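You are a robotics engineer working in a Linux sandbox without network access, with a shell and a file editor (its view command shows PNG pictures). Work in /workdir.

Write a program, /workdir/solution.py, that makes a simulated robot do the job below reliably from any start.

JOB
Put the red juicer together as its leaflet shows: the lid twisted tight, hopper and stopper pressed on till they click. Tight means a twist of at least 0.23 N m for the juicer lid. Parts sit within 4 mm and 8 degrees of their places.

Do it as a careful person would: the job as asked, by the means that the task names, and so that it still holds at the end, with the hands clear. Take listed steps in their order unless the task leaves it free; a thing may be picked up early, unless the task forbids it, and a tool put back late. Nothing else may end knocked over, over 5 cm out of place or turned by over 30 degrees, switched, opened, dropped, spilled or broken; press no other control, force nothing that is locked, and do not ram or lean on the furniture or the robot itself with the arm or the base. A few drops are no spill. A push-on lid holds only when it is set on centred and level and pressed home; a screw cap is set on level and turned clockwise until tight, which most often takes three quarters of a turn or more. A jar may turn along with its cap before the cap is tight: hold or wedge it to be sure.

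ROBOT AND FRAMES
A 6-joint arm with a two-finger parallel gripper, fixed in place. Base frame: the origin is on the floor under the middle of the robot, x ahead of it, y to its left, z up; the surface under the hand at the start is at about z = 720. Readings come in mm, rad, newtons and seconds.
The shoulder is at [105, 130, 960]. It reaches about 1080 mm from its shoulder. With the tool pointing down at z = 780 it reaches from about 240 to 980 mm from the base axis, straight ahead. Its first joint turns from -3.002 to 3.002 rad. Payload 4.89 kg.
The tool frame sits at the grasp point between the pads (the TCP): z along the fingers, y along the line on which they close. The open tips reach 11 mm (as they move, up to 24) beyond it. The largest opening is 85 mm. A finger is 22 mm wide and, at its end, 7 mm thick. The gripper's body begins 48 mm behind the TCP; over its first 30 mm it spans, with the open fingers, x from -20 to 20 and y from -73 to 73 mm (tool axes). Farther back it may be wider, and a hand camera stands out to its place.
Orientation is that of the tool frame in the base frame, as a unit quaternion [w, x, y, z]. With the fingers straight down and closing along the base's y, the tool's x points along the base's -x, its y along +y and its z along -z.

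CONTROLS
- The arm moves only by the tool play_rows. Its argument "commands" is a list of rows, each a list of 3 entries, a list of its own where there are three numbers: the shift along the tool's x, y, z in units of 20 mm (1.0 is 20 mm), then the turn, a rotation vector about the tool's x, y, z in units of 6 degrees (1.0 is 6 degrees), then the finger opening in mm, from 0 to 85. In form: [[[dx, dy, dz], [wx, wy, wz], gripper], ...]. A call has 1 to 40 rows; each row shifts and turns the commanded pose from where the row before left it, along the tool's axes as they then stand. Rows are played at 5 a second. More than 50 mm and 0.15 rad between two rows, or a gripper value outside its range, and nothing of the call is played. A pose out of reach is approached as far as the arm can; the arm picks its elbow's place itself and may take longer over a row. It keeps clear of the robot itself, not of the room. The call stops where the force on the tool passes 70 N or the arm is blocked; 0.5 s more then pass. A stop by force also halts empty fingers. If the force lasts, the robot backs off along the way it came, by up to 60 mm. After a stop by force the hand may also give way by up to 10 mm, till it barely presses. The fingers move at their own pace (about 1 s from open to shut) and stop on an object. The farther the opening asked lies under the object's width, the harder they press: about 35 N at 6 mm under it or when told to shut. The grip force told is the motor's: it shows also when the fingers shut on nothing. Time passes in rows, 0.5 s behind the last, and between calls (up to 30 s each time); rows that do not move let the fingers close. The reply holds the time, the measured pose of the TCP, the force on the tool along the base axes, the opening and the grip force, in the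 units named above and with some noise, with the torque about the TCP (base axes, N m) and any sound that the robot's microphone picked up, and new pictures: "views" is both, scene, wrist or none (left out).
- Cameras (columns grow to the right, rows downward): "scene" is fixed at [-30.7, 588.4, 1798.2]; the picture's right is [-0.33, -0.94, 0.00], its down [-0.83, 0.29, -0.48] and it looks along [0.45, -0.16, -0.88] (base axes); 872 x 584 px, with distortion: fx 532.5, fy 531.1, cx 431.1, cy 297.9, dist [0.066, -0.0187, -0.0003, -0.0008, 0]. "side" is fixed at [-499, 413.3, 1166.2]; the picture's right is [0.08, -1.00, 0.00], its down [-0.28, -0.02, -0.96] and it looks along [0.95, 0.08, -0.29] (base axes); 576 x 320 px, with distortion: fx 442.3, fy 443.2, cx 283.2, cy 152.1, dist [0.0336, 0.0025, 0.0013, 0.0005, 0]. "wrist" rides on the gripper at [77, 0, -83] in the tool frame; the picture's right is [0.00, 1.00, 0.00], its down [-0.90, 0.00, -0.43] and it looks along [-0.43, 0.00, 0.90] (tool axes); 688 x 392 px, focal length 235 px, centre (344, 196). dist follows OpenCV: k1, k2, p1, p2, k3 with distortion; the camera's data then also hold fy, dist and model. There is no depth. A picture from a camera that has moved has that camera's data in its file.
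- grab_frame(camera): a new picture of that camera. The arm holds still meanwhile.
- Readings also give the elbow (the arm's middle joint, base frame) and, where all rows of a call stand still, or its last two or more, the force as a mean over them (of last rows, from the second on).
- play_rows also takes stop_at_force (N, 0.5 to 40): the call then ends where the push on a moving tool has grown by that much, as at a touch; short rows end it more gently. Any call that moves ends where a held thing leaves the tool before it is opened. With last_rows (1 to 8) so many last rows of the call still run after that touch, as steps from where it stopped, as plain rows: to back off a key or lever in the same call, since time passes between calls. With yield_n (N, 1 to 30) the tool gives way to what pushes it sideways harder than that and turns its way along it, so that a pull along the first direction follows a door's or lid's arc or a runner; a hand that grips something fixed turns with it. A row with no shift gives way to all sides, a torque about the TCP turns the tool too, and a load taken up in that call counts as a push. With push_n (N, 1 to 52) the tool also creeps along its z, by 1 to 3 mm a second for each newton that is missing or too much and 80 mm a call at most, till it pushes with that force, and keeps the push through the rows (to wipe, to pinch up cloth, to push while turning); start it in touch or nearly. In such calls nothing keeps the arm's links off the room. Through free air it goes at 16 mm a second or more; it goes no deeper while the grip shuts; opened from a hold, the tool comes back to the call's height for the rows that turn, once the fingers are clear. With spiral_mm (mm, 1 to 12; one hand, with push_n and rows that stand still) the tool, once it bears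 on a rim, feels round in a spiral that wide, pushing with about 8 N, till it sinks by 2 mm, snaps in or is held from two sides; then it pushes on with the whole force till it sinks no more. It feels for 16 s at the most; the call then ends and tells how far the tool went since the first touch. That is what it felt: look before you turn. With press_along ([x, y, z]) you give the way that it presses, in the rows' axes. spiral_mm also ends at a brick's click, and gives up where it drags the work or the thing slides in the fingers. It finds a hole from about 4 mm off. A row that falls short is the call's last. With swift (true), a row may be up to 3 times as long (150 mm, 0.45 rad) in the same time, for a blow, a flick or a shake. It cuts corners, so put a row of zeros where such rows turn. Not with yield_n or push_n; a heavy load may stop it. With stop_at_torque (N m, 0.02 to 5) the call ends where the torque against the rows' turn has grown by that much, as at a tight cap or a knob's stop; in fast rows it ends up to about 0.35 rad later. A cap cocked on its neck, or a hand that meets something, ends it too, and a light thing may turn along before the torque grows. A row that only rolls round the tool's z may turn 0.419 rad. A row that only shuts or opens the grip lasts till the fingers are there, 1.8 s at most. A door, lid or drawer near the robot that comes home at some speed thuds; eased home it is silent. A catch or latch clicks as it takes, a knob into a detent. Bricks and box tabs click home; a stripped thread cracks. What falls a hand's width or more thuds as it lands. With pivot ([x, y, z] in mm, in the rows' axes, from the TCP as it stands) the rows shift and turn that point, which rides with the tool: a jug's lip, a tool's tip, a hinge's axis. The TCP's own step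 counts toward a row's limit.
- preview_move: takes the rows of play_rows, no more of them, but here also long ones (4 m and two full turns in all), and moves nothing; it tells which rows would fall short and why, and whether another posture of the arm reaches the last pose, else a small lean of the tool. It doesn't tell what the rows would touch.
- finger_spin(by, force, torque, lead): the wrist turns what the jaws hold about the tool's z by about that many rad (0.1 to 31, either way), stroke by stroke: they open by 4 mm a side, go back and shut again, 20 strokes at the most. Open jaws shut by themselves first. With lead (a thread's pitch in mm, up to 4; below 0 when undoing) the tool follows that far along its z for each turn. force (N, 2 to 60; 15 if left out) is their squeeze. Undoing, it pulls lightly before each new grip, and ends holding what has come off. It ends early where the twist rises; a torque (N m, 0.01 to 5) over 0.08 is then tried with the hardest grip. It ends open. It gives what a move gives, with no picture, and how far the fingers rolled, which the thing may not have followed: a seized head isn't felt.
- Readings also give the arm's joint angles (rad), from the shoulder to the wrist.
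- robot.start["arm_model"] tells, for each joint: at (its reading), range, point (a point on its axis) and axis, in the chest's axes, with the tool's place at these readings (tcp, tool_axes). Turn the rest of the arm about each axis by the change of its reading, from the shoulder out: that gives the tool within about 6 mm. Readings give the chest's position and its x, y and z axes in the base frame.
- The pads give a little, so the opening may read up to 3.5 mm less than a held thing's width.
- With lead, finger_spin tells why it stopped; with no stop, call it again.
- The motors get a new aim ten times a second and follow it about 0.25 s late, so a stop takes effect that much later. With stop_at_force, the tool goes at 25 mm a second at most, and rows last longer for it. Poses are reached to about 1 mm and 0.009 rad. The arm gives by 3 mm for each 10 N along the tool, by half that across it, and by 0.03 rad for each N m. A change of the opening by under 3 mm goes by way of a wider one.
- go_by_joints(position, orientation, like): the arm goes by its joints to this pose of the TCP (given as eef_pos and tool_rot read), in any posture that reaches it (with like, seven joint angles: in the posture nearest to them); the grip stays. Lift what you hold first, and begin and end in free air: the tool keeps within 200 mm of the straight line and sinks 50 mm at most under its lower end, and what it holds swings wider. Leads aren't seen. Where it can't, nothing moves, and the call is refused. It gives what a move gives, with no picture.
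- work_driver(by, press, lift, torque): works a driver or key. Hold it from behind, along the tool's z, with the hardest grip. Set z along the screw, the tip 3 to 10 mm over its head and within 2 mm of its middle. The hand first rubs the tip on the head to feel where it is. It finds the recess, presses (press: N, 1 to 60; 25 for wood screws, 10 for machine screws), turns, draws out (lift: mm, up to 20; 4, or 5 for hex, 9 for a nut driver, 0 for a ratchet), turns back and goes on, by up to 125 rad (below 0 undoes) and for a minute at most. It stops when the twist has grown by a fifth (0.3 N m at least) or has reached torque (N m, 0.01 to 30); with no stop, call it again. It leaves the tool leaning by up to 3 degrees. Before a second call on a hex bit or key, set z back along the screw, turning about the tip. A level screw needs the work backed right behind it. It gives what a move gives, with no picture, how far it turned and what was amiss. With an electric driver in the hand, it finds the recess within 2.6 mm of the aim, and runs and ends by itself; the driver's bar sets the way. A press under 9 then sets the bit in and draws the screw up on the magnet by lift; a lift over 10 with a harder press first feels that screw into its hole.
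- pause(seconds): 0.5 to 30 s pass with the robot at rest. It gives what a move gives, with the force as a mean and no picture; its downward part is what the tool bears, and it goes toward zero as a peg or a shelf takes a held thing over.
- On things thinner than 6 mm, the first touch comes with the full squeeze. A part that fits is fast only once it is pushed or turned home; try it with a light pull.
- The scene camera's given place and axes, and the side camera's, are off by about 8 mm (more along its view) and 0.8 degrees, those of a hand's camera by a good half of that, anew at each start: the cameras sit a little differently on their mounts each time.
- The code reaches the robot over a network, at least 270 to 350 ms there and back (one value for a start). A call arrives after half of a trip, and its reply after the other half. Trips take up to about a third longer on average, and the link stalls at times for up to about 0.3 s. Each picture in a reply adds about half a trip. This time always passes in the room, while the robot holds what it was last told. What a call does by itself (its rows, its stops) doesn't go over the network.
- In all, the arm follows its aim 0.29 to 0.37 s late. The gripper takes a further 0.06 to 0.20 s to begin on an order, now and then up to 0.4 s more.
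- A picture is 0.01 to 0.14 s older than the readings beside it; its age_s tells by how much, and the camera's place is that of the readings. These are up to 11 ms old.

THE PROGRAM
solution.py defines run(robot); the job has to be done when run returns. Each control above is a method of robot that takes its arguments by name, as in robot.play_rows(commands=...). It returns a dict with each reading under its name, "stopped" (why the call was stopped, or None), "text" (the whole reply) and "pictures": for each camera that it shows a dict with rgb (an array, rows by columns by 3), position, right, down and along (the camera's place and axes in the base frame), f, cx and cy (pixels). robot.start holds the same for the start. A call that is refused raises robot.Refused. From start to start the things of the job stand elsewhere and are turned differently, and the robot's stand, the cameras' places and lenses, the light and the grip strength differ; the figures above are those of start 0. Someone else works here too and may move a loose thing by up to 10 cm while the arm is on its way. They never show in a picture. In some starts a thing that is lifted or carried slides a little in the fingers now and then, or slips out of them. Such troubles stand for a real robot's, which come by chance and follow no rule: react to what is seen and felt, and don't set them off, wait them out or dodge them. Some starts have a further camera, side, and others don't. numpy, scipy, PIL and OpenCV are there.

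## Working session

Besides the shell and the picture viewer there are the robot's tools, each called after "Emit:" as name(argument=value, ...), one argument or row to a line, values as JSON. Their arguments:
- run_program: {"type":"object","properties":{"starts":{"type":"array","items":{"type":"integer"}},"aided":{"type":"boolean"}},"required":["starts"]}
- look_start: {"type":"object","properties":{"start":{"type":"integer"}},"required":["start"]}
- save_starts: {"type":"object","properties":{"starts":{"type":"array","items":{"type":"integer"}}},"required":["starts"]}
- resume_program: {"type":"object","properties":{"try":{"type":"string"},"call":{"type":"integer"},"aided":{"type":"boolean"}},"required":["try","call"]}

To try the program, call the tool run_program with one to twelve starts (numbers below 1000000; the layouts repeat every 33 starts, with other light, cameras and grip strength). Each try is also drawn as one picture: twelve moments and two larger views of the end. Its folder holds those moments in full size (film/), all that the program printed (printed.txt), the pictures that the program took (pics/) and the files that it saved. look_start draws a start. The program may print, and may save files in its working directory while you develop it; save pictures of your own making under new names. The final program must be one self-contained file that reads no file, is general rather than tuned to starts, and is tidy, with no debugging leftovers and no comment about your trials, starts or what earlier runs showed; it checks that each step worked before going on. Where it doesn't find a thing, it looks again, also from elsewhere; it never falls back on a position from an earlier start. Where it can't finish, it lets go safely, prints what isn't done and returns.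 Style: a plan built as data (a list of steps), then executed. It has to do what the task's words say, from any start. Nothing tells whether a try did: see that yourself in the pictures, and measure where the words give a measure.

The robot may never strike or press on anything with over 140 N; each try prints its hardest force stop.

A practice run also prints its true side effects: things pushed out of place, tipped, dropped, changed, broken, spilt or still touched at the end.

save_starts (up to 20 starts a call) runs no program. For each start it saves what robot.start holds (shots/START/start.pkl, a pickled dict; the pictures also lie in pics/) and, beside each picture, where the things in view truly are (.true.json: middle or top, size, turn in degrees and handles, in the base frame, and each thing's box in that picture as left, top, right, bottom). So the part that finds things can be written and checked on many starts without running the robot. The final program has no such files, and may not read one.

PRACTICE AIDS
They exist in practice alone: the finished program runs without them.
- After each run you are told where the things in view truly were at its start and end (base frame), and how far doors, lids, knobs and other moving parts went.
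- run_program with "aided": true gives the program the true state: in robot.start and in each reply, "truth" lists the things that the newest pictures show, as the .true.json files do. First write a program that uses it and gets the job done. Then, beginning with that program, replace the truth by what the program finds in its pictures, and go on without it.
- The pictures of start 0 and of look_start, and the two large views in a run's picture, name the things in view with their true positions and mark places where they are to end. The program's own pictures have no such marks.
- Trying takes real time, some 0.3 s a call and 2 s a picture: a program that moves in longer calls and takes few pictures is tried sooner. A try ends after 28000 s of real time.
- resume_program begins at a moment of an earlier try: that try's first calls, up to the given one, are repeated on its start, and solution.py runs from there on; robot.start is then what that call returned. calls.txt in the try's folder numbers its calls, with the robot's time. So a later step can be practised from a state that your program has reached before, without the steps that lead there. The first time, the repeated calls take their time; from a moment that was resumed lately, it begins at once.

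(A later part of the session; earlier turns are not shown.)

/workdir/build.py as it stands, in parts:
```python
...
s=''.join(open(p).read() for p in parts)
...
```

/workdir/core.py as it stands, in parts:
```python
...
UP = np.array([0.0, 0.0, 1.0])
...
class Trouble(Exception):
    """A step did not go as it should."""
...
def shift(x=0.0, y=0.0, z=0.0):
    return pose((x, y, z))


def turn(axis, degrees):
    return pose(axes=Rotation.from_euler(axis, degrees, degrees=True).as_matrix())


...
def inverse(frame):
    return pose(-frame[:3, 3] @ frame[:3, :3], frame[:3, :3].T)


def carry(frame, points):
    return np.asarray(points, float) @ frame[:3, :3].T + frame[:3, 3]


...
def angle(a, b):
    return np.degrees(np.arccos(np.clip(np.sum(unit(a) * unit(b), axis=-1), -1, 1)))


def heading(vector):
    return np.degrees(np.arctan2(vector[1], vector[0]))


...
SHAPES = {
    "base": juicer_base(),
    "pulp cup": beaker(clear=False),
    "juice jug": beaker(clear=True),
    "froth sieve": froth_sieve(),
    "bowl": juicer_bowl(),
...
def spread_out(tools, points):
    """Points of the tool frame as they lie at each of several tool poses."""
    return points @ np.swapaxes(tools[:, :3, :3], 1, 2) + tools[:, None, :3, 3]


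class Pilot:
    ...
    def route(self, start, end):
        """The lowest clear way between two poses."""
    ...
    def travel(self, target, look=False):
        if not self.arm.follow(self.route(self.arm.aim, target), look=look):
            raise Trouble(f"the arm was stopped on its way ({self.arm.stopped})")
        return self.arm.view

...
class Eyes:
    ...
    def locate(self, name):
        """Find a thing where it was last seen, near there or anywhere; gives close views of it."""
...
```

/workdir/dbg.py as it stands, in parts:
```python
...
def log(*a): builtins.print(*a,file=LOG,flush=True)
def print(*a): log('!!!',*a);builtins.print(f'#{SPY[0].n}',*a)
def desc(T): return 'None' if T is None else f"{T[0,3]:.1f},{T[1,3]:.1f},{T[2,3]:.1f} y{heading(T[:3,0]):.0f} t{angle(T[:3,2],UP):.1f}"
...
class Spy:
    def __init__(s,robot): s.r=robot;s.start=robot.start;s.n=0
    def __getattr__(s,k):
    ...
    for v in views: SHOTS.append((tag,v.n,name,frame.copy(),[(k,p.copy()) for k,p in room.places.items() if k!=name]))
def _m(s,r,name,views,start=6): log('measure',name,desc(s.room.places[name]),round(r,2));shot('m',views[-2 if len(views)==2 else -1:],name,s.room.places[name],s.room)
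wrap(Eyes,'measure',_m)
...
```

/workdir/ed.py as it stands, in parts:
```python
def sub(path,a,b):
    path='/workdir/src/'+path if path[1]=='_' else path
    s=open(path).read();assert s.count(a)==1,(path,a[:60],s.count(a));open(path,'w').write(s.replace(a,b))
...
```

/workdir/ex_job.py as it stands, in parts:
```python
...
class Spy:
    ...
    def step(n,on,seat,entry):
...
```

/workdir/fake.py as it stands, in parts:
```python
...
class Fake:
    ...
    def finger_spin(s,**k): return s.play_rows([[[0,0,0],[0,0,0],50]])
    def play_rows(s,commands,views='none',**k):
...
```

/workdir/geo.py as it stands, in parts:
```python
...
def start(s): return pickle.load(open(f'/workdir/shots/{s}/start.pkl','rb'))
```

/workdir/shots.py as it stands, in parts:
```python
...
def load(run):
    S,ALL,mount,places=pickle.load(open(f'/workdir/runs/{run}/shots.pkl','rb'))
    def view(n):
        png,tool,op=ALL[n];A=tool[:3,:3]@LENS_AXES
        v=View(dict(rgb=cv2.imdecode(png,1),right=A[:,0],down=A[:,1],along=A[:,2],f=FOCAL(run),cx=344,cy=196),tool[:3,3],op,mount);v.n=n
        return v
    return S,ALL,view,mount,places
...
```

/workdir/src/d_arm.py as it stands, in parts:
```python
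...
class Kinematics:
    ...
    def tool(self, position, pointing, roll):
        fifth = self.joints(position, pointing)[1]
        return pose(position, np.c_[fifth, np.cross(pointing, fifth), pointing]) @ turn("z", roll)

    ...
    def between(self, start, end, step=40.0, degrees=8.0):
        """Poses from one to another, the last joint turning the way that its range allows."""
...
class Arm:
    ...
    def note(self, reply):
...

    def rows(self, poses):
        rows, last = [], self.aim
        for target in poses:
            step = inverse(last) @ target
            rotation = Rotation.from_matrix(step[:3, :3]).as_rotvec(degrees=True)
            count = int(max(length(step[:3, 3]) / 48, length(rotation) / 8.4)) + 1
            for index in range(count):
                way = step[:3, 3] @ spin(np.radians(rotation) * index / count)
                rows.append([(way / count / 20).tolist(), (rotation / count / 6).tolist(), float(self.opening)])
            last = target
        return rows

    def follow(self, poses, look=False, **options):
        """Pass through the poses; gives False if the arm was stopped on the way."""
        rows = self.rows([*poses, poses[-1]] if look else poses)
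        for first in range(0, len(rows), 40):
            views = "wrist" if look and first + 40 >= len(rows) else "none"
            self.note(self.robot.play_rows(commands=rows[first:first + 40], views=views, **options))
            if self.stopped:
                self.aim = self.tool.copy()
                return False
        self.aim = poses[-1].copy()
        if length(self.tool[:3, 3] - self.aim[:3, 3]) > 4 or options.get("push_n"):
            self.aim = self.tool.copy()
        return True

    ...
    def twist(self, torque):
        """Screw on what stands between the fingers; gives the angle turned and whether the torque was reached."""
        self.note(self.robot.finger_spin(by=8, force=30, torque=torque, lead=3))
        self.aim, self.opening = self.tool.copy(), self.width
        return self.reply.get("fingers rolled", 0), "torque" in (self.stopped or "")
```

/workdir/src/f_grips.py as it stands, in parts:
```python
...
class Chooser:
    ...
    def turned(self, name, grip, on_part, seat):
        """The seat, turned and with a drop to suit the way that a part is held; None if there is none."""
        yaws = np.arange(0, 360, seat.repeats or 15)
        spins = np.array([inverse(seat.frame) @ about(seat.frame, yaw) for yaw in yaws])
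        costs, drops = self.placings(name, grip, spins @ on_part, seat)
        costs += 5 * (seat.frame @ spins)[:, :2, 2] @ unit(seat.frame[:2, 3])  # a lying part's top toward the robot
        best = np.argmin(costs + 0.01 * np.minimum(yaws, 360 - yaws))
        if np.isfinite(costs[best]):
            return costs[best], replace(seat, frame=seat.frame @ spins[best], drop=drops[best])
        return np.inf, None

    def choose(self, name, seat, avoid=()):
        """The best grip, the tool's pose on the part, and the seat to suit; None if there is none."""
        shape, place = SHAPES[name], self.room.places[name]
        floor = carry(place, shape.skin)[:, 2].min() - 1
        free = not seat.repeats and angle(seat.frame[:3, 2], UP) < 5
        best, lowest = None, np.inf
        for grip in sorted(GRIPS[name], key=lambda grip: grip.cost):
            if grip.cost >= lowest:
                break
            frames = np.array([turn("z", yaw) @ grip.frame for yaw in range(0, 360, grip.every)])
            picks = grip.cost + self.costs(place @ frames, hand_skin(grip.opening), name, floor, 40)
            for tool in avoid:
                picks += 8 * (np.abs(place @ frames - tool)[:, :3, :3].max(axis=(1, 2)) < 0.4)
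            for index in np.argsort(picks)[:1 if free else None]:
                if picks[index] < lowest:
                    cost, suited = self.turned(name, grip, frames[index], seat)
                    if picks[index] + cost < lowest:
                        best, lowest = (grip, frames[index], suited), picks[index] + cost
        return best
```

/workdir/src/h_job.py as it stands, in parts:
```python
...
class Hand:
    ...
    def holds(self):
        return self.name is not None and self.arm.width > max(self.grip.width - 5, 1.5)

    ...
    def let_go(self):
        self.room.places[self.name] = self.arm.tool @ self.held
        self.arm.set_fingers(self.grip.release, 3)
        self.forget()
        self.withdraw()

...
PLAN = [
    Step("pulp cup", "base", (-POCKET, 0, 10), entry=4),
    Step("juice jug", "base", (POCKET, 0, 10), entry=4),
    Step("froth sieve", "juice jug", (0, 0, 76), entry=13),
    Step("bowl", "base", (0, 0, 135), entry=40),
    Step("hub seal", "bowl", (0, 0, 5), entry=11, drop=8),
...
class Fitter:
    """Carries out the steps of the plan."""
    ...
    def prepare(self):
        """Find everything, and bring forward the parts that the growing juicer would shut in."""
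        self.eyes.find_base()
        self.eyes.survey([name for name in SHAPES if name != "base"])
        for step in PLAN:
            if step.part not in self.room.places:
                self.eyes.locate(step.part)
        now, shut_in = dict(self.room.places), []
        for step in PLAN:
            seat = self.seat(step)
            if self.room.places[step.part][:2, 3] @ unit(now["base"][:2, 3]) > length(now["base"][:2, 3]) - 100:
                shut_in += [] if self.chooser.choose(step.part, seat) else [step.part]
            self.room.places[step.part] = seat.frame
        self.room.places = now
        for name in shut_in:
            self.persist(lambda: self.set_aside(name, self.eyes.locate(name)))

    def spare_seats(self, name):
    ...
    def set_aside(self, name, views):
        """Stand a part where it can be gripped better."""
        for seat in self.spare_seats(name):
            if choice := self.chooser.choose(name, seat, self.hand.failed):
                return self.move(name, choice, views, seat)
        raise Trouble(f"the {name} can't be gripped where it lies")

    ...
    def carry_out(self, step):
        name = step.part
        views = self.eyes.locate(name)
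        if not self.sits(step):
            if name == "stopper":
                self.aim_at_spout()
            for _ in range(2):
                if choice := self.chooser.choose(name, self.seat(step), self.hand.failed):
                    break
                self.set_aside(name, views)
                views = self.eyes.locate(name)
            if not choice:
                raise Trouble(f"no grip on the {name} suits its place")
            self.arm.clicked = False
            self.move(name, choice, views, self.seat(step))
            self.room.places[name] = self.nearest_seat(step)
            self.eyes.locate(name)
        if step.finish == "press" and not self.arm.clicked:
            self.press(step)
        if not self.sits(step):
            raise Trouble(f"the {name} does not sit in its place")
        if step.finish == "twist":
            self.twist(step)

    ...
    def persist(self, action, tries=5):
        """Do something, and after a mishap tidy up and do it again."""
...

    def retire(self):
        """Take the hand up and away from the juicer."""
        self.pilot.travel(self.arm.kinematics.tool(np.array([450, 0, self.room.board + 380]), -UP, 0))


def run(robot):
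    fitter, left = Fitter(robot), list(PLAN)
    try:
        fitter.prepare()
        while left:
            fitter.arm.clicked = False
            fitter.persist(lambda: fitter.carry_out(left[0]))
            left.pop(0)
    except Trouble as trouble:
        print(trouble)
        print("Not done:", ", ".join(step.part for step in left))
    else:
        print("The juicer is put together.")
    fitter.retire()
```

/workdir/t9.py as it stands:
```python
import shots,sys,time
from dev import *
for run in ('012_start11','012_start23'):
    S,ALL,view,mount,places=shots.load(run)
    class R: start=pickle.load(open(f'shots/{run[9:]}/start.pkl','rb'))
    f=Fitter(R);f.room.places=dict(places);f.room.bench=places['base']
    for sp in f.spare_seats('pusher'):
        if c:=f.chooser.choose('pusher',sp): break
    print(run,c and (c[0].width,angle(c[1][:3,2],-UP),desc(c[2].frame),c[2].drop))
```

```bash
cd /workdir && python3 - <<'E'
from ed import *
sub('f_grips.py','''        yaws = np.arange(0, 360, seat.repeats or 15)
''','''        if not SHAPES[name].repeats and angle(seat.frame[:3, 2], UP) > 5:  # rolled so that the hand is on top
            seat = replace(seat, frame=seat.frame @ turn("z", heading(-seat.frame[2, :3]) - heading(on_part[:3, 2])))
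        yaws = np.arange(0, 360, seat.repeats or 15)
''')
sub('f_grips.py','''        free = not seat.repeats and angle(seat.frame[:3, 2], UP) < 5
''','')
sub('f_grips.py','[:1 if free else None]','[:None if shape.repeats else 1]')
between('h_job.py','    def retire(self)',None,'''    def retire(self):
        """Set down what is still held, and take the hand up and away from the juicer."""
        arm = self.arm
        if self.hand.holds():
            arm.follow([shift(z=self.room.board - arm.aim[2, 3]) @ arm.aim], stop_at_force=4)
            self.hand.let_go()
        self.pilot.travel(arm.kinematics.tool(np.array([450, 0, self.room.board + 380]), -UP, 0))


def run(robot):
    fitter, left = Fitter(robot), list(PLAN)
    try:
        fitter.prepare()
        while left:
            fitter.arm.clicked = False
            fitter.persist(lambda: fitter.carry_out(left[0]))
            left.pop(0)
    except Trouble as trouble:
        print(f"Giving up: {trouble}.")
    try:
        fitter.retire()
    except Trouble as trouble:
        print(f"The hand is not clear: {trouble}.")
    print("Not done: " + ", ".join(step.part for step in left) if left else "The juicer is put together.")
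''')
sub('h_job.py','''        for name in shut_in:
            self.persist(lambda: self.set_aside(name, self.eyes.locate(name)))
''','''        for name in shut_in:
            self.persist(lambda: self.set_aside(name, self.eyes.locate(name)))
''')
sub('h_job.py','''            for _ in range(2):
                if choice := self.chooser.choose(name, self.seat(step), self.hand.failed):
                    break
                self.set_aside(name, views)
                views = self.eyes.locate(name)
            if not choice:
                raise Trouble(f"no grip on the {name} suits its place")
''','''            for left in (3, 2, 1, 0):
                if choice := self.chooser.choose(name, self.seat(step), self.hand.failed):
                    break
                if not left:
                    raise Trouble(f"no grip on the {name} suits its place")
                self.set_aside(name, views)
                views = self.eyes.locate(name)
''')
sub('d_arm.py','''    def rows(self, poses):''','''    def order(self, control, **arguments):
        try:
            self.note(getattr(self.robot, control)(**arguments))
        except self.robot.Refused as refusal:
            raise Trouble(f"a move was refused ({refusal})") from refusal

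    def rows(self, poses):''')
sub('d_arm.py','self.note(self.robot.play_rows(commands=rows[first:first + 40], views=views, **options))','self.order("play_rows", commands=rows[first:first + 40], views=views, **options)')
sub('d_arm.py','self.note(self.robot.finger_spin(by=8, force=30, torque=torque, lead=3))','self.order("finger_spin", by=8, force=30, torque=torque, lead=3)')
sub('dbg.py','s.r=robot;','s.r=robot;s.Refused=robot.Refused;')
sub('dbg.py',"builtins.print(f'#{SPY[0].n}',*a)","builtins.print(f'#{SPY[0].n}',' '.join(map(str,a))[:70])")
sub('dbg.py',"def _m(s,r,name,views,start=6): log(","def _m(s,r,name,views,start=6): name in s.room.places and log(")
E
python3 build.py dbg.py; timeout 500 python3 t10.py 0 "hopper,pusher,stopper"; python3 t9.py; cat > t11.py <<'E'
"""routes with a load"""
import shots,sys,time
from dev import *
S,ALL,view,mount,places=shots.load('012_start12')
class R: start=pickle.load(open('shots/12/start.pkl','rb'))
f=Fitter(R);f.room.bench=places['base'];f.arm.opening=0
H=[s for s in S if s[0]=='hand'];done=set()
for a,b in zip(H,H[1:]):
    if a[2] not in done:
        done.add(a[2]);f.room.places=dict(a[4]);T=ALL[a[1]][1];f.pilot.load=carry(inverse(T)@a[3],SHAPES[a[2]].skin)
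        t=time.time();r=np.array(f.pilot.route(T,ALL[b[1]][1]))
        print(a[2],f'{time.time()-t:.1f}s',' '.join(f'{z:.0f}' for z in spread_out(r,f.pilot.load)[...,2].min(axis=1)-728))
E
python3 t11.py
```

```text
hopper 61:S S S (0s) | 180:sS sS sS (4s)
pusher 85:S S S (1s) | 180:sS sS sS (5s)
stopper 66:S S S (6s) | 90:S S S (2s) | 180:sS sS sS (7s)
012_start11 (36, np.float64(90.0), '615.7,149.8,750.5 y-135.0 t85.1', np.float64(0.0))
012_start23 (36, np.float64(90.0), '514.3,317.9,744.1 y-135.0 t85.1', np.float64(0.0))
pulp cup 0.3s 34 34 34 34 34 40 57 74 95 117 139 160 184 184 196 208 208 208 184 172 136 100 64 52 39 27
juice jug 0.0s 36 36 36 48 48 48 60 50 40 30
froth sieve 0.2s 29 29 30 30 43 43 43 56 76 96 116 128 133 153 166 166 166 166 139 126 113
bowl 0.2s 68 102 136 170 204 204 204 204 204 204 204 204 204 192
hub seal 0.1s 56 77 98 118 138 158 179 199 219 239 239 227 203 192 180 168
wiper frame 0.2s 35 47 62 76 98 119 119 119 119 119 119 134 148 170 191 196 217 239 239 239 239 239 229 220
strainer 0.2s 28 41 65 83 101 118 134 156 178 200 222 235 235 236 224 219
auger 0.2s 54 75 95 116 137 158 178 199 220 244 244 244 244 236 228
lid 0.2s 46 60 74 96 118 132 146 168 190 208 226 250 250 250 250 250 240 231 222
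hopper 0.3s 39 40 41 41 42 42 43 44 44 65 86 108 130 142 163 184 206 228 242 257 279 301 302 303 293
pusher 0.2s 56 78 99 121 142 163 184 205 226 247 269 290 311 332 332 332 320 308 297
stopper 0.1s 48 70 91 113 134 152 170 170 169
```

Emit:
run_program(
  starts=[5,7,9,10,11,13,14,15,20,23,25,32],
)

```text
start 5: the program ran to its end; ended at 800 s after 222 calls; force stops 0; side effects: none; picture: runs/014_start5/film.png
truly, at the start (base frame, mm): juice jug middle [613.0, 278.0, 772.0], turned -155.0 degrees; pulp cup middle [723.0, 236.0, 772.0], turned -64.0 degrees; froth sieve middle [723.0, 571.0, 739.0], turned 57.0 degrees; juicer bowl middle [329.0, 878.0, 762.0], turned -45.0 degrees; hub seal middle [201.0, 604.0, 729.0], turned -35.0 degrees; wiper frame middle [77.0, 933.0, 752.0], turned 22.0 degrees; strainer cone middle [677.0, 433.0, 765.0], turned -115.0 degrees; juicer auger middle [343.0, 469.0, 760.0], turned -139.0 degrees; food pusher middle [418.0, 338.0, 741.0], turned 131.0 degrees; juicer lid middle [163.0, 729.0, 770.0], turned -117.0 degrees; feed hopper middle [906.0, 405.0, 749.0], turned 63.0 degrees; drip stopper middle [359.0, 568.0, 739.0], turned 83.0 degrees; packing ring middle [476.0, 448.0, 733.0], turned 135.0 degrees; juicer base middle [501.0, 614.0, 815.0], turned -45.0 degrees; oak board middle [469.0, 596.0, 724.0], turned -45.0 degrees
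truly, at the end (base frame, mm): juice jug middle [581.0, 533.0, 782.0], turned 135.0 degrees; pulp cup middle [419.0, 695.0, 782.0], turned 135.0 degrees; froth sieve middle [581.0, 533.0, 825.0], turned -45.0 degrees; juicer bowl middle [501.0, 612.0, 897.0], turned -45.0 degrees; hub seal middle [500.0, 614.0, 873.0], turned -35.0 degrees; wiper frame middle [500.0, 613.0, 894.0], turned 21.0 degrees; strainer cone middle [499.0, 614.0, 905.0], turned -160.0 degrees; juicer auger middle [501.0, 614.0, 912.0], turned -156.0 degrees; food pusher middle [500.0, 614.0, 1003.0], turned -90.0 degrees; juicer lid middle [500.0, 613.0, 961.0], turned 145.0 degrees; feed hopper middle [500.0, 613.0, 1012.0], turned 71.0 degrees; drip stopper middle [568.0, 546.0, 886.0], turned 146.0 degrees
#222 The juicer is put together.

start 7: the program ran to its end; ended at 751 s after 219 calls; force stops 0; side effects: none; picture: runs/014_start7/film.png
truly, at the start (base frame, mm): juice jug middle [431.0, 300.0, 770.0], turned -152.0 degrees; pulp cup middle [582.0, 158.0, 771.0], turned -141.0 degrees; froth sieve middle [519.0, 242.0, 739.0], turned -76.0 degrees; juicer bowl middle [329.0, 807.0, 762.0], turned -45.0 degrees; hub seal middle [312.0, 665.0, 733.0], turned -97.0 degrees; wiper frame middle [118.0, 805.0, 754.0], turned 128.0 degrees; strainer cone middle [766.0, 426.0, 765.0], turned 21.0 degrees; juicer auger middle [287.0, 357.0, 754.0], turned -127.0 degrees; food pusher middle [614.0, 586.0, 772.0], turned 120.0 degrees; juicer lid middle [158.0, 592.0, 770.0], turned -12.0 degrees; feed hopper middle [851.0, 191.0, 747.0], turned -26.0 degrees; drip stopper middle [240.0, 503.0, 731.0], turned 126.0 degrees; packing ring middle [476.0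, 377.0, 733.0], turned 135.0 degrees
truly, at the end (base frame, mm): juice jug middle [582.0, 464.0, 782.0], turned 135.0 degrees; pulp cup middle [420.0, 624.0, 782.0], turned 135.0 degrees; froth sieve middle [582.0, 463.0, 825.0], turned 135.0 degrees; juicer bowl middle [502.0, 541.0, 897.0], turned -44.0 degrees; hub seal middle [501.0, 543.0, 873.0], turned -97.0 degrees; wiper frame middle [500.0, 543.0, 894.0], turned 130.0 degrees; strainer cone middle [501.0, 543.0, 905.0], turned 19.0 degrees; juicer auger middle [501.0, 543.0, 912.0], turned -158.0 degrees; food pusher middle [501.0, 542.0, 1003.0], turned 137.0 degrees; juicer lid middle [501.0, 543.0, 962.0], turned -98.0 degrees; feed hopper middle [501.0, 543.0, 1012.0], turned 8.0 degrees; drip stopper middle [570.0, 476.0, 886.0], turned 159.0 degrees
#219 The juicer is put together.

start 9: the program ran to its end; ended at 853 s after 248 calls; force stops 0; side effects: none; picture: runs/014_start9/film.png
truly, at the start (base frame, mm): juice jug middle [610.0, 396.0, 772.0], turned 79.0 degrees; pulp cup middle [754.0, 262.0, 772.0], turned -137.0 degrees; froth sieve middle [301.0, 526.0, 739.0], turned -133.0 degrees; juicer bowl middle [261.0, 872.0, 762.0], turned -47.0 degrees; hub seal middle [382.0, 437.0, 733.0], turned -128.0 degrees; wiper frame middle [48.0, 796.0, 754.0], turned -160.0 degrees; strainer cone middle [765.0, 505.0, 762.0], turned -139.0 degrees; juicer auger middle [596.0, 670.0, 758.0], turned -56.0 degrees; food pusher middle [274.0, 711.0, 772.0], turned 147.0 degrees; juicer lid middle [157.0, 673.0, 770.0], turned 135.0 degrees; feed hopper middle [674.0, 596.0, 746.0], turned -48.0 degrees; drip stopper middle [375.0, 503.0, 739.0], turned 114.0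 degrees
truly, at the end (base frame, mm): juice jug middle [546.0, 496.0, 782.0], turned -45.0 degrees; pulp cup middle [384.0, 660.0, 782.0], turned 135.0 degrees; froth sieve middle [546.0, 496.0, 825.0], turned 135.0 degrees; juicer bowl middle [467.0, 577.0, 897.0], turned -44.0 degrees; hub seal middle [465.0, 578.0, 873.0], turned -127.0 degrees; wiper frame middle [467.0, 579.0, 894.0], turned -161.0 degrees; strainer cone middle [465.0, 579.0, 905.0], turned -150.0 degrees; juicer auger middle [466.0, 578.0, 912.0], turned -104.0 degrees; food pusher middle [465.0, 578.0, 1003.0], turned 165.0 degrees; juicer lid middle [465.0, 578.0, 961.0], turned 51.0 degrees; feed hopper middle [465.0, 578.0, 1012.0], turned -34.0 degrees; drip stopper middle [534.0, 512.0, 886.0], turned -178.0 degrees
#37 the juice jug has slipped out
#77 the arm was stopped on its way (stopped in row 8: the held thing left 
#154 the arm was stopped on its way (stopped in row 8: the held thing left 
#248 The juicer is put together.

start 10: the program ran to its end; ended at 800 s after 229 calls; force stops 0; side effects: none; picture: runs/014_start10/film.png
truly, at the start (base frame, mm): juice jug middle [568.0, 190.0, 768.0], turned -175.0 degrees; pulp cup middle [763.0, 125.0, 772.0], turned 133.0 degrees; froth sieve middle [385.0, 462.0, 739.0], turned 48.0 degrees; juicer bowl middle [435.0, 771.0, 762.0], turned -45.0 degrees; hub seal middle [714.0, 642.0, 725.0], turned 157.0 degrees; wiper frame middle [234.0, 853.0, 754.0], turned 23.0 degrees; strainer cone middle [708.0, 258.0, 765.0], turned 120.0 degrees; juicer auger middle [472.0, 297.0, 754.0], turned -106.0 degrees; food pusher middle [544.0, 381.0, 772.0], turned 138.0 degrees; juicer lid middle [301.0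, 668.0, 770.0], turned -174.0 degrees; feed hopper middle [858.0, 474.0, 746.0], turned -82.0 degrees; drip stopper middle [322.0, 492.0, 731.0], turned 158.0 degrees; juicer base middle [607.0, 508.0, 815.0], turned -45.0 degrees; oak board middle [575.0, 490.0, 724.0], turned -45.0 degrees; packing ring middle [582.0, 342.0, 733.0], turned 135.0 degrees
truly, at the end (base frame, mm): juice jug middle [688.0, 425.0, 782.0], turned 135.0 degrees; pulp cup middle [526.0, 588.0, 782.0], turned 136.0 degrees; froth sieve middle [689.0, 424.0, 825.0], turned -45.0 degrees; juicer bowl middle [608.0, 506.0, 897.0], turned -45.0 degrees; hub seal middle [606.0, 508.0, 873.0], turned 158.0 degrees; wiper frame middle [607.0, 507.0, 894.0], turned -20.0 degrees; strainer cone middle [607.0, 508.0, 905.0], turned 133.0 degrees; juicer auger middle [607.0, 507.0, 912.0], turned -108.0 degrees; food pusher middle [606.0, 507.0, 1003.0], turned 149.0 degrees; juicer lid middle [606.0, 508.0, 961.0], turned 96.0 degrees; feed hopper middle [606.0, 508.0, 1012.0], turned -78.0 degrees; drip stopper middle [674.0, 440.0, 886.0], turned -154.0 degrees
#19 aside hub seal
#95 the hub seal is no longer where it was
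#229 The juicer is put together.

start 11: the program ran to its end; ended at 828 s after 234 calls; force stops 0; side effects: none; picture: runs/014_start11/film.png
truly, at the start (base frame, mm): juice jug middle [735.0, 47.0, 772.0], turned -35.0 degrees; pulp cup middle [779.0, 160.0, 772.0], turned -117.0 degrees; froth sieve middle [547.0, 94.0, 731.0], turned 133.0 degrees; juicer bowl middle [435.0, 701.0, 762.0], turned -45.0 degrees; hub seal middle [448.0, 307.0, 732.0], turned 128.0 degrees; wiper frame middle [214.0, 627.0, 754.0], turned 40.0 degrees; strainer cone middle [920.0, 448.0, 757.0], turned 96.0 degrees; juicer auger middle [333.0, 399.0, 759.0], turned -129.0 degrees; food pusher middle [773.0, 556.0, 741.0], turned -36.0 degrees; juicer lid middle [345.0, 564.0, 770.0], turned -45.0 degrees; feed hopper middle [963.0, 188.0, 750.0], turned 56.0 degrees; drip stopper middle [581.0, 206.0, 739.0], turned -148.0 degrees
truly, at the end (base frame, mm): juice jug middle [688.0, 356.0, 782.0], turned -44.0 degrees; pulp cup middle [525.0, 517.0, 782.0], turned 136.0 degrees; froth sieve middle [689.0, 356.0, 825.0], turned -43.0 degrees; juicer bowl middle [608.0, 435.0, 897.0], turned -44.0 degrees; hub seal middle [607.0, 436.0, 873.0], turned 129.0 degrees; wiper frame middle [607.0, 436.0, 894.0], turned 42.0 degrees; strainer cone middle [607.0, 435.0, 905.0], turned 98.0 degrees; juicer auger middle [607.0, 437.0, 912.0], turned -157.0 degrees; food pusher middle [606.0, 436.0, 1003.0], turned -63.0 degrees; juicer lid middle [607.0, 437.0, 961.0], turned -137.0 degrees; feed hopper middle [607.0, 437.0, 1012.0], turned 55.0 degrees; drip stopper middle [675.0, 369.0, 886.0], turned -58.0 degrees
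#19 aside pusher
#234 The juicer is put together.

start 13: the program ran to its end; ended at 748 s after 223 calls; force stops 0; side effects: none; picture: runs/014_start13/film.png
truly, at the start (base frame, mm): juice jug middle [725.0, 232.0, 772.0], turned -90.0 degrees; pulp cup middle [866.0, 114.0, 772.0], turned -134.0 degrees; froth sieve middle [714.0, 88.0, 739.0], turned 131.0 degrees; juicer bowl middle [400.0, 736.0, 762.0], turned -45.0 degrees; hub seal middle [398.0, 378.0, 733.0], turned -134.0 degrees; wiper frame middle [178.0, 771.0, 754.0], turned -130.0 degrees; strainer cone middle [808.0, 334.0, 765.0], turned -45.0 degrees; juicer auger middle [429.0, 310.0, 759.0], turned 53.0 degrees; food pusher middle [323.0, 664.0, 772.0], turned -14.0 degrees; juicer lid middle [233.0, 526.0, 770.0], turned 48.0 degrees; feed hopper middle [945.0, 253.0, 750.0], turned 145.0 degrees; drip stopper middle [305.0, 457.0, 739.0], turned -122.0 degrees; packing ring middle [547.0, 306.0, 733.0], turned 135.0 degrees; juicer base middle [571.0, 472.0, 815.0], turned -45.0 degrees; oak board middle [540.0, 455.0, 724.0], turned -45.0 degrees
truly, at the end (base frame, mm): juice jug middle [652.0, 391.0, 782.0], turned 135.0 degrees; pulp cup middle [490.0, 555.0, 782.0], turned 134.0 degrees; froth sieve middle [652.0, 392.0, 825.0], turned 135.0 degrees; juicer bowl middle [573.0, 471.0, 897.0], turned -45.0 degrees; hub seal middle [571.0, 471.0, 873.0], turned -133.0 degrees; wiper frame middle [570.0, 473.0, 894.0], turned -132.0 degrees; strainer cone middle [572.0, 472.0, 905.0], turned -40.0 degrees; juicer auger middle [571.0, 472.0, 912.0], turned 65.0 degrees; food pusher middle [572.0, 472.0, 1003.0], turned -2.0 degrees; juicer lid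 middle [572.0, 472.0, 961.0], turned -43.0 degrees; feed hopper middle [572.0, 472.0, 1012.0], turned 145.0 degrees; drip stopper middle [639.0, 404.0, 886.0], turned -65.0 degrees
#17 aside pulp cup
#20 the pulp cup is no longer where it was
#223 The juicer is put together.

start 14: the program ran to its end; ended at 769 s after 225 calls; force stops 0; side effects: none; picture: runs/014_start14/film.png
truly, at the start (base frame, mm): juice jug middle [431.0, 422.0, 772.0], turned -101.0 degrees; pulp cup middle [878.0, 319.0, 772.0], turned 35.0 degrees; froth sieve middle [512.0, 177.0, 731.0], turned 146.0 degrees; juicer bowl middle [400.0, 736.0, 762.0], turned -45.0 degrees; hub seal middle [654.0, 630.0, 725.0], turned -70.0 degrees; wiper frame middle [186.0, 800.0, 754.0], turned -39.0 degrees; strainer cone middle [795.0, 460.0, 763.0], turned -137.0 degrees; juicer auger middle [174.0, 638.0, 762.0], turned 89.0 degrees; food pusher middle [246.0, 435.0, 764.0], turned -115.0 degrees; juicer lid middle [310.0, 600.0, 770.0], turned -45.0 degrees; feed hopper middle [936.0, 216.0, 750.0], turned -57.0 degrees; drip stopper middle [702.0, 172.0, 739.0], turned 17.0 degrees; packing ring middle [547.0, 306.0, 733.0], turned 135.0 degrees; juicer base middle [571.0, 472.0, 815.0], turned -45.0 degrees; oak board middle [540.0, 455.0, 724.0], turned -45.0 degrees
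truly, at the end (base frame, mm): juice jug middle [652.0, 391.0, 782.0], turned 135.0 degrees; pulp cup middle [491.0, 554.0, 782.0], turned -45.0 degrees; froth sieve middle [652.0, 391.0, 825.0], turned 135.0 degrees; juicer bowl middle [573.0, 470.0, 897.0], turned -44.0 degrees; hub seal middle [572.0, 472.0, 873.0], turned -71.0 degrees; wiper frame middle [572.0, 471.0, 894.0], turned -98.0 degrees; strainer cone middle [572.0, 472.0, 905.0], turned -126.0 degrees; juicer auger middle [571.0, 472.0, 912.0], turned 87.0 degrees; food pusher middle [571.0, 471.0, 1003.0], turned -103.0 degrees; juicer lid middle [572.0, 472.0, 961.0], turned -132.0 degrees; feed hopper middle [572.0, 472.0, 1012.0], turned -53.0 degrees; drip stopper middle [640.0, 405.0, 886.0], turned 121.0 degrees
#19 aside hub seal
#44 the pulp cup does not sit in its place
#225 The juicer is put together.

start 15: the program ran to its end; ended at 749 s after 223 calls; force stops 0; side effects: none; picture: runs/014_start15/film.png
truly, at the start (base frame, mm): juice jug middle [862.0, 488.0, 769.0], turned 65.0 degrees; pulp cup middle [859.0, 108.0, 772.0], turned -82.0 degrees; froth sieve middle [731.0, 144.0, 739.0], turned 18.0 degrees; juicer bowl middle [470.0, 736.0, 762.0], turned -45.0 degrees; hub seal middle [503.0, 211.0, 725.0], turned -180.0 degrees; wiper frame middle [260.0, 782.0, 754.0], turned -49.0 degrees; strainer cone middle [829.0, 281.0, 765.0], turned 16.0 degrees; juicer auger middle [409.0, 430.0, 762.0], turned 117.0 degrees; food pusher middle [713.0, 573.0, 772.0], turned 121.0 degrees; juicer lid middle [361.0, 624.0, 770.0], turned -48.0 degrees; feed hopper middle [1045.0, 252.0, 750.0], turned 53.0 degrees; drip stopper middle [590.0, 339.0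, 739.0], turned 116.0 degrees
truly, at the end (base frame, mm): juice jug middle [723.0, 392.0, 782.0], turned 134.0 degrees; pulp cup middle [561.0, 553.0, 782.0], turned 136.0 degrees; froth sieve middle [724.0, 393.0, 825.0], turned 134.0 degrees; juicer bowl middle [644.0, 470.0, 897.0], turned -44.0 degrees; hub seal middle [642.0, 472.0, 873.0], turned -178.0 degrees; wiper frame middle [643.0, 471.0, 894.0], turned -45.0 degrees; strainer cone middle [641.0, 472.0, 905.0], turned -29.0 degrees; juicer auger middle [642.0, 472.0, 912.0], turned 85.0 degrees; food pusher middle [642.0, 472.0, 1003.0], turned 132.0 degrees; juicer lid middle [642.0, 472.0, 961.0], turned -122.0 degrees; feed hopper middle [642.0, 472.0, 1012.0], turned 59.0 degrees; drip stopper middle [711.0, 405.0, 886.0], turned -113.0 degrees
#17 aside pusher
#223 The juicer is put together.

start 20: the program ran to its end; ended at 285 s after 60 calls; force stops 0; side effects: none; picture: runs/014_start20/film.png
truly, at the start (base frame, mm): juice jug middle [878.0, 250.0, 772.0], turned 138.0 degrees; pulp cup middle [885.0, 511.0, 770.0], turned -85.0 degrees; froth sieve middle [750.0, 241.0, 739.0], turned -46.0 degrees; juicer bowl middle [506.0, 771.0, 762.0], turned -45.0 degrees; hub seal middle [616.0, 254.0, 725.0], turned -160.0 degrees; wiper frame middle [298.0, 721.0, 754.0], turned 55.0 degrees; strainer cone middle [938.0, 115.0, 765.0], turned -124.0 degrees; juicer auger middle [436.0, 467.0, 762.0], turned -135.0 degrees; food pusher middle [329.0, 476.0, 741.0], turned -36.0 degrees; juicer lid middle [416.0, 635.0, 770.0], turned -45.0 degrees; feed hopper middle [948.0, 387.0, 750.0], turned 32.0 degrees; drip stopper middle [728.0, 593.0, 739.0],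 turned 174.0 degrees
truly, at the end (base frame, mm): juice jug middle [878.0, 250.0, 772.0], turned 138.0 degrees; pulp cup middle [885.0, 511.0, 770.0], turned -85.0 degrees; froth sieve middle [750.0, 241.0, 739.0], turned -46.0 degrees; juicer bowl middle [506.0, 771.0, 762.0], turned -45.0 degrees; hub seal middle [616.0, 254.0, 725.0], turned -160.0 degrees; wiper frame middle [298.0, 721.0, 754.0], turned 55.0 degrees; strainer cone middle [938.0, 115.0, 765.0], turned -124.0 degrees; juicer auger middle [436.0, 467.0, 762.0], turned -135.0 degrees; food pusher middle [329.0, 476.0, 741.0], turned -36.0 degrees; juicer lid middle [416.0, 635.0, 770.0], turned -45.0 degrees; feed hopper middle [948.0, 387.0, 750.0], turned 32.0 degrees; drip stopper middle [728.0, 593.0, 739.0], turned 174.0 degrees
#59 Giving up: the pusher is nowhere to be seen.
#60 Not done: pulp cup, juice jug, froth sieve, bowl, hub seal, wiper fram

start 23: the program ran to its end; ended at 944 s after 267 calls; force stops 0; side effects: none; picture: runs/014_start23/film.png
truly, at the start (base frame, mm): juice jug middle [411.0, 387.0, 770.0], turned -180.0 degrees; pulp cup middle [660.0, 211.0, 772.0], turned -119.0 degrees; froth sieve middle [733.0, 313.0, 739.0], turned 171.0 degrees; juicer bowl middle [364.0, 842.0, 762.0], turned -45.0 degrees; hub seal middle [268.0, 499.0, 725.0], turned 117.0 degrees; wiper frame middle [104.0, 779.0, 754.0], turned 73.0 degrees; strainer cone middle [781.0, 457.0, 765.0], turned -53.0 degrees; juicer auger middle [335.0, 454.0, 758.0], turned 161.0 degrees; food pusher middle [722.0, 671.0, 741.0], turned 138.0 degrees; juicer lid middle [202.0, 628.0, 770.0], turned -114.0 degrees; feed hopper middle [890.0, 233.0, 747.0],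 turned 25.0 degrees; drip stopper middle [653.0, 338.0, 739.0], turned 135.0 degrees
truly, at the end (base frame, mm): juice jug middle [617.0, 497.0, 782.0], turned 135.0 degrees; pulp cup middle [455.0, 660.0, 782.0], turned 135.0 degrees; froth sieve middle [617.0, 498.0, 825.0], turned 136.0 degrees; juicer bowl middle [538.0, 577.0, 897.0], turned -44.0 degrees; hub seal middle [536.0, 578.0, 873.0], turned 55.0 degrees; wiper frame middle [537.0, 578.0, 894.0], turned 74.0 degrees; strainer cone middle [535.0, 578.0, 905.0], turned -104.0 degrees; juicer auger middle [536.0, 578.0, 912.0], turned 147.0 degrees; food pusher middle [535.0, 578.0, 1003.0], turned 146.0 degrees; juicer lid middle [536.0, 578.0, 961.0], turned 150.0 degrees; feed hopper middle [536.0, 578.0, 1012.0], turned 36.0 degrees; drip stopper middle [605.0, 511.0, 886.0], turned -134.0 degrees
truly, parts that move: brown box back bottom flap turns from 90 (shut) to 0 (open) degrees: 0 at the start, 0 to 0 on the way, 0 at the end; brown box front bottom flap turns from 90 (shut) to 0 (open) degrees: 0 at the start, 0 to 0 on the way, 0 at the end
#21 aside pusher
#97 the arm was stopped on its way (stopped in row 18: the held thing left
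#102 aside hub seal
#150 the strainer is no longer where it was
#229 the pusher has slipped out
#267 The juicer is put together.

start 25: the program ran to its end; ended at 803 s after 239 calls; force stops 0; side effects: none; picture: runs/014_start25/film.png
truly, at the start (base frame, mm): juice jug middle [598.0, 656.0, 770.0], turned 54.0 degrees; pulp cup middle [634.0, 241.0, 772.0], turned -77.0 degrees; froth sieve middle [468.0, 330.0, 739.0], turned -62.0 degrees; juicer bowl middle [293.0, 842.0, 762.0], turned -45.0 degrees; hub seal middle [398.0, 491.0, 733.0], turned 52.0 degrees; wiper frame middle [9.0, 845.0, 753.0], turned -166.0 degrees; strainer cone middle [764.0, 458.0, 765.0], turned 96.0 degrees; juicer auger middle [288.0, 511.0, 762.0], turned -7.0 degrees; food pusher middle [220.0, 473.0, 742.0], turned -77.0 degrees; juicer lid middle [136.0, 601.0, 769.0], turned -77.0 degrees; feed hopper middle [856.0, 262.0, 747.0], turned 8.0 degrees; drip stopper middle [388.0, 378.0, 739.0], turned -176.0 degrees; packing ring middle [441.0, 412.0, 733.0], turned 135.0 degrees
truly, at the end (base frame, mm): juice jug middle [547.0, 496.0, 782.0], turned 134.0 degrees; pulp cup middle [385.0, 660.0, 782.0], turned 134.0 degrees; froth sieve middle [547.0, 498.0, 825.0], turned -46.0 degrees; juicer bowl middle [467.0, 577.0, 897.0], turned -44.0 degrees; wiper frame middle [465.0, 578.0, 894.0], turned -167.0 degrees; strainer cone middle [465.0, 579.0, 905.0], turned 103.0 degrees; juicer auger middle [465.0, 578.0, 912.0], turned -35.0 degrees; food pusher middle [465.0, 578.0, 1003.0], turned 19.0 degrees; juicer lid middle [465.0, 578.0, 962.0], turned -161.0 degrees; feed hopper middle [465.0, 578.0, 1012.0], turned 33.0 degrees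; drip stopper middle [534.0, 511.0, 886.0], turned -108.0 degrees
truly, parts that move: brown box back bottom flap turns from 90 (shut) to 0 (open) degrees: 0 at the start, 0 to 0 on the way, 0 at the end; brown box left bottom flap turns from 90 (shut) to 0 (open) degrees: 0 at the start, 0 to 0 on the way, 0 at the end
#87 aside hub seal
#239 The juicer is put together.

start 32: the program ran to its end; ended at 191 s after 35 calls; force stops 0; side effects: none; picture: runs/014_start32/film.png
truly, at the start (base frame, mm): juice jug middle [845.0, 132.0, 772.0], turned -140.0 degrees; pulp cup middle [877.0, 486.0, 772.0], turned -140.0 degrees; froth sieve middle [502.0, 421.0, 739.0], turned 36.0 degrees; juicer bowl middle [506.0, 771.0, 762.0], turned -45.0 degrees; hub seal middle [595.0, 207.0, 725.0], turned 165.0 degrees; wiper frame middle [235.0, 801.0, 752.0], turned 119.0 degrees; strainer cone middle [808.0, 252.0, 765.0], turned -57.0 degrees; juicer auger middle [443.0, 496.0, 762.0], turned -144.0 degrees; food pusher middle [779.0, 675.0, 741.0], turned -23.0 degrees; juicer lid middle [416.0, 635.0, 770.0], turned -45.0 degrees; feed hopper middle [1086.0, 299.0, 748.0], turned -34.0 degrees; drip stopper middle [714.0, 214.0, 739.0], turned -119.0 degrees
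truly, at the end (base frame, mm): juice jug middle [845.0, 132.0, 772.0], turned -140.0 degrees; pulp cup middle [877.0, 486.0, 772.0], turned -140.0 degrees; froth sieve middle [502.0, 421.0, 739.0], turned 36.0 degrees; juicer bowl middle [506.0, 771.0, 762.0], turned -45.0 degrees; hub seal middle [595.0, 207.0, 725.0], turned 165.0 degrees; wiper frame middle [235.0, 801.0, 752.0], turned 119.0 degrees; strainer cone middle [808.0, 252.0, 765.0], turned -57.0 degrees; juicer auger middle [443.0, 496.0, 762.0], turned -144.0 degrees; food pusher middle [779.0, 675.0, 741.0], turned -23.0 degrees; juicer lid middle [416.0, 635.0, 770.0], turned -45.0 degrees; feed hopper middle [1086.0, 299.0, 748.0], turned -34.0 degrees; drip stopper middle [714.0, 214.0, 739.0], turned -119.0 degrees
#21 aside pusher
#21 the pusher can't be gripped where it lies
#24 aside pusher
#24 the pusher can't be gripped where it lies
#27 aside pusher
#27 the pusher can't be gripped where it lies
#30 aside pusher
#30 the pusher can't be gripped where it lies
#33 aside pusher
#33 the pusher can't be gripped where it lies
#34 Giving up: the pusher can't be gripped where it lies.
#35 Not done: pulp cup, juice jug, froth sieve, bowl, hub seal, wiper fram
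```

```bash
cd /workdir; ls; wc -l src/*.py; ls runs | tail -15
```

```text
ba.py
build.py
collect.py
core.py
core_old.py
d24.pkl
d7.py
dbg.py
dev.py
ed.py
ex1.py
ex_close.py
ex_err.py
ex_job.py
fake.py
fit7.pkl
geo.py
lg.sh
log.txt
m2.py
pics
prof.py
runs
shots
shots.pkl
shots.py
show.py
solution.py
src
start0
t1.py
t10.py
t11.py
t2.py
t3.py
t4.py
t5.py
t6.py
t7.py
t8.py
t9.py
tr.py
v
  332 src/a_shapes.py
  157 src/b_sight.py
  148 src/c_find.py
  158 src/d_arm.py
  157 src/e_room.py
  130 src/f_grips.py
  124 src/g_eyes.py
  375 src/h_job.py
 1581 total
012_start8
012_start9
013_start10
014_start10
014_start11
014_start13
014_start14
014_start15
014_start20
014_start23
014_start25
014_start32
014_start5
014_start7
014_start9
```

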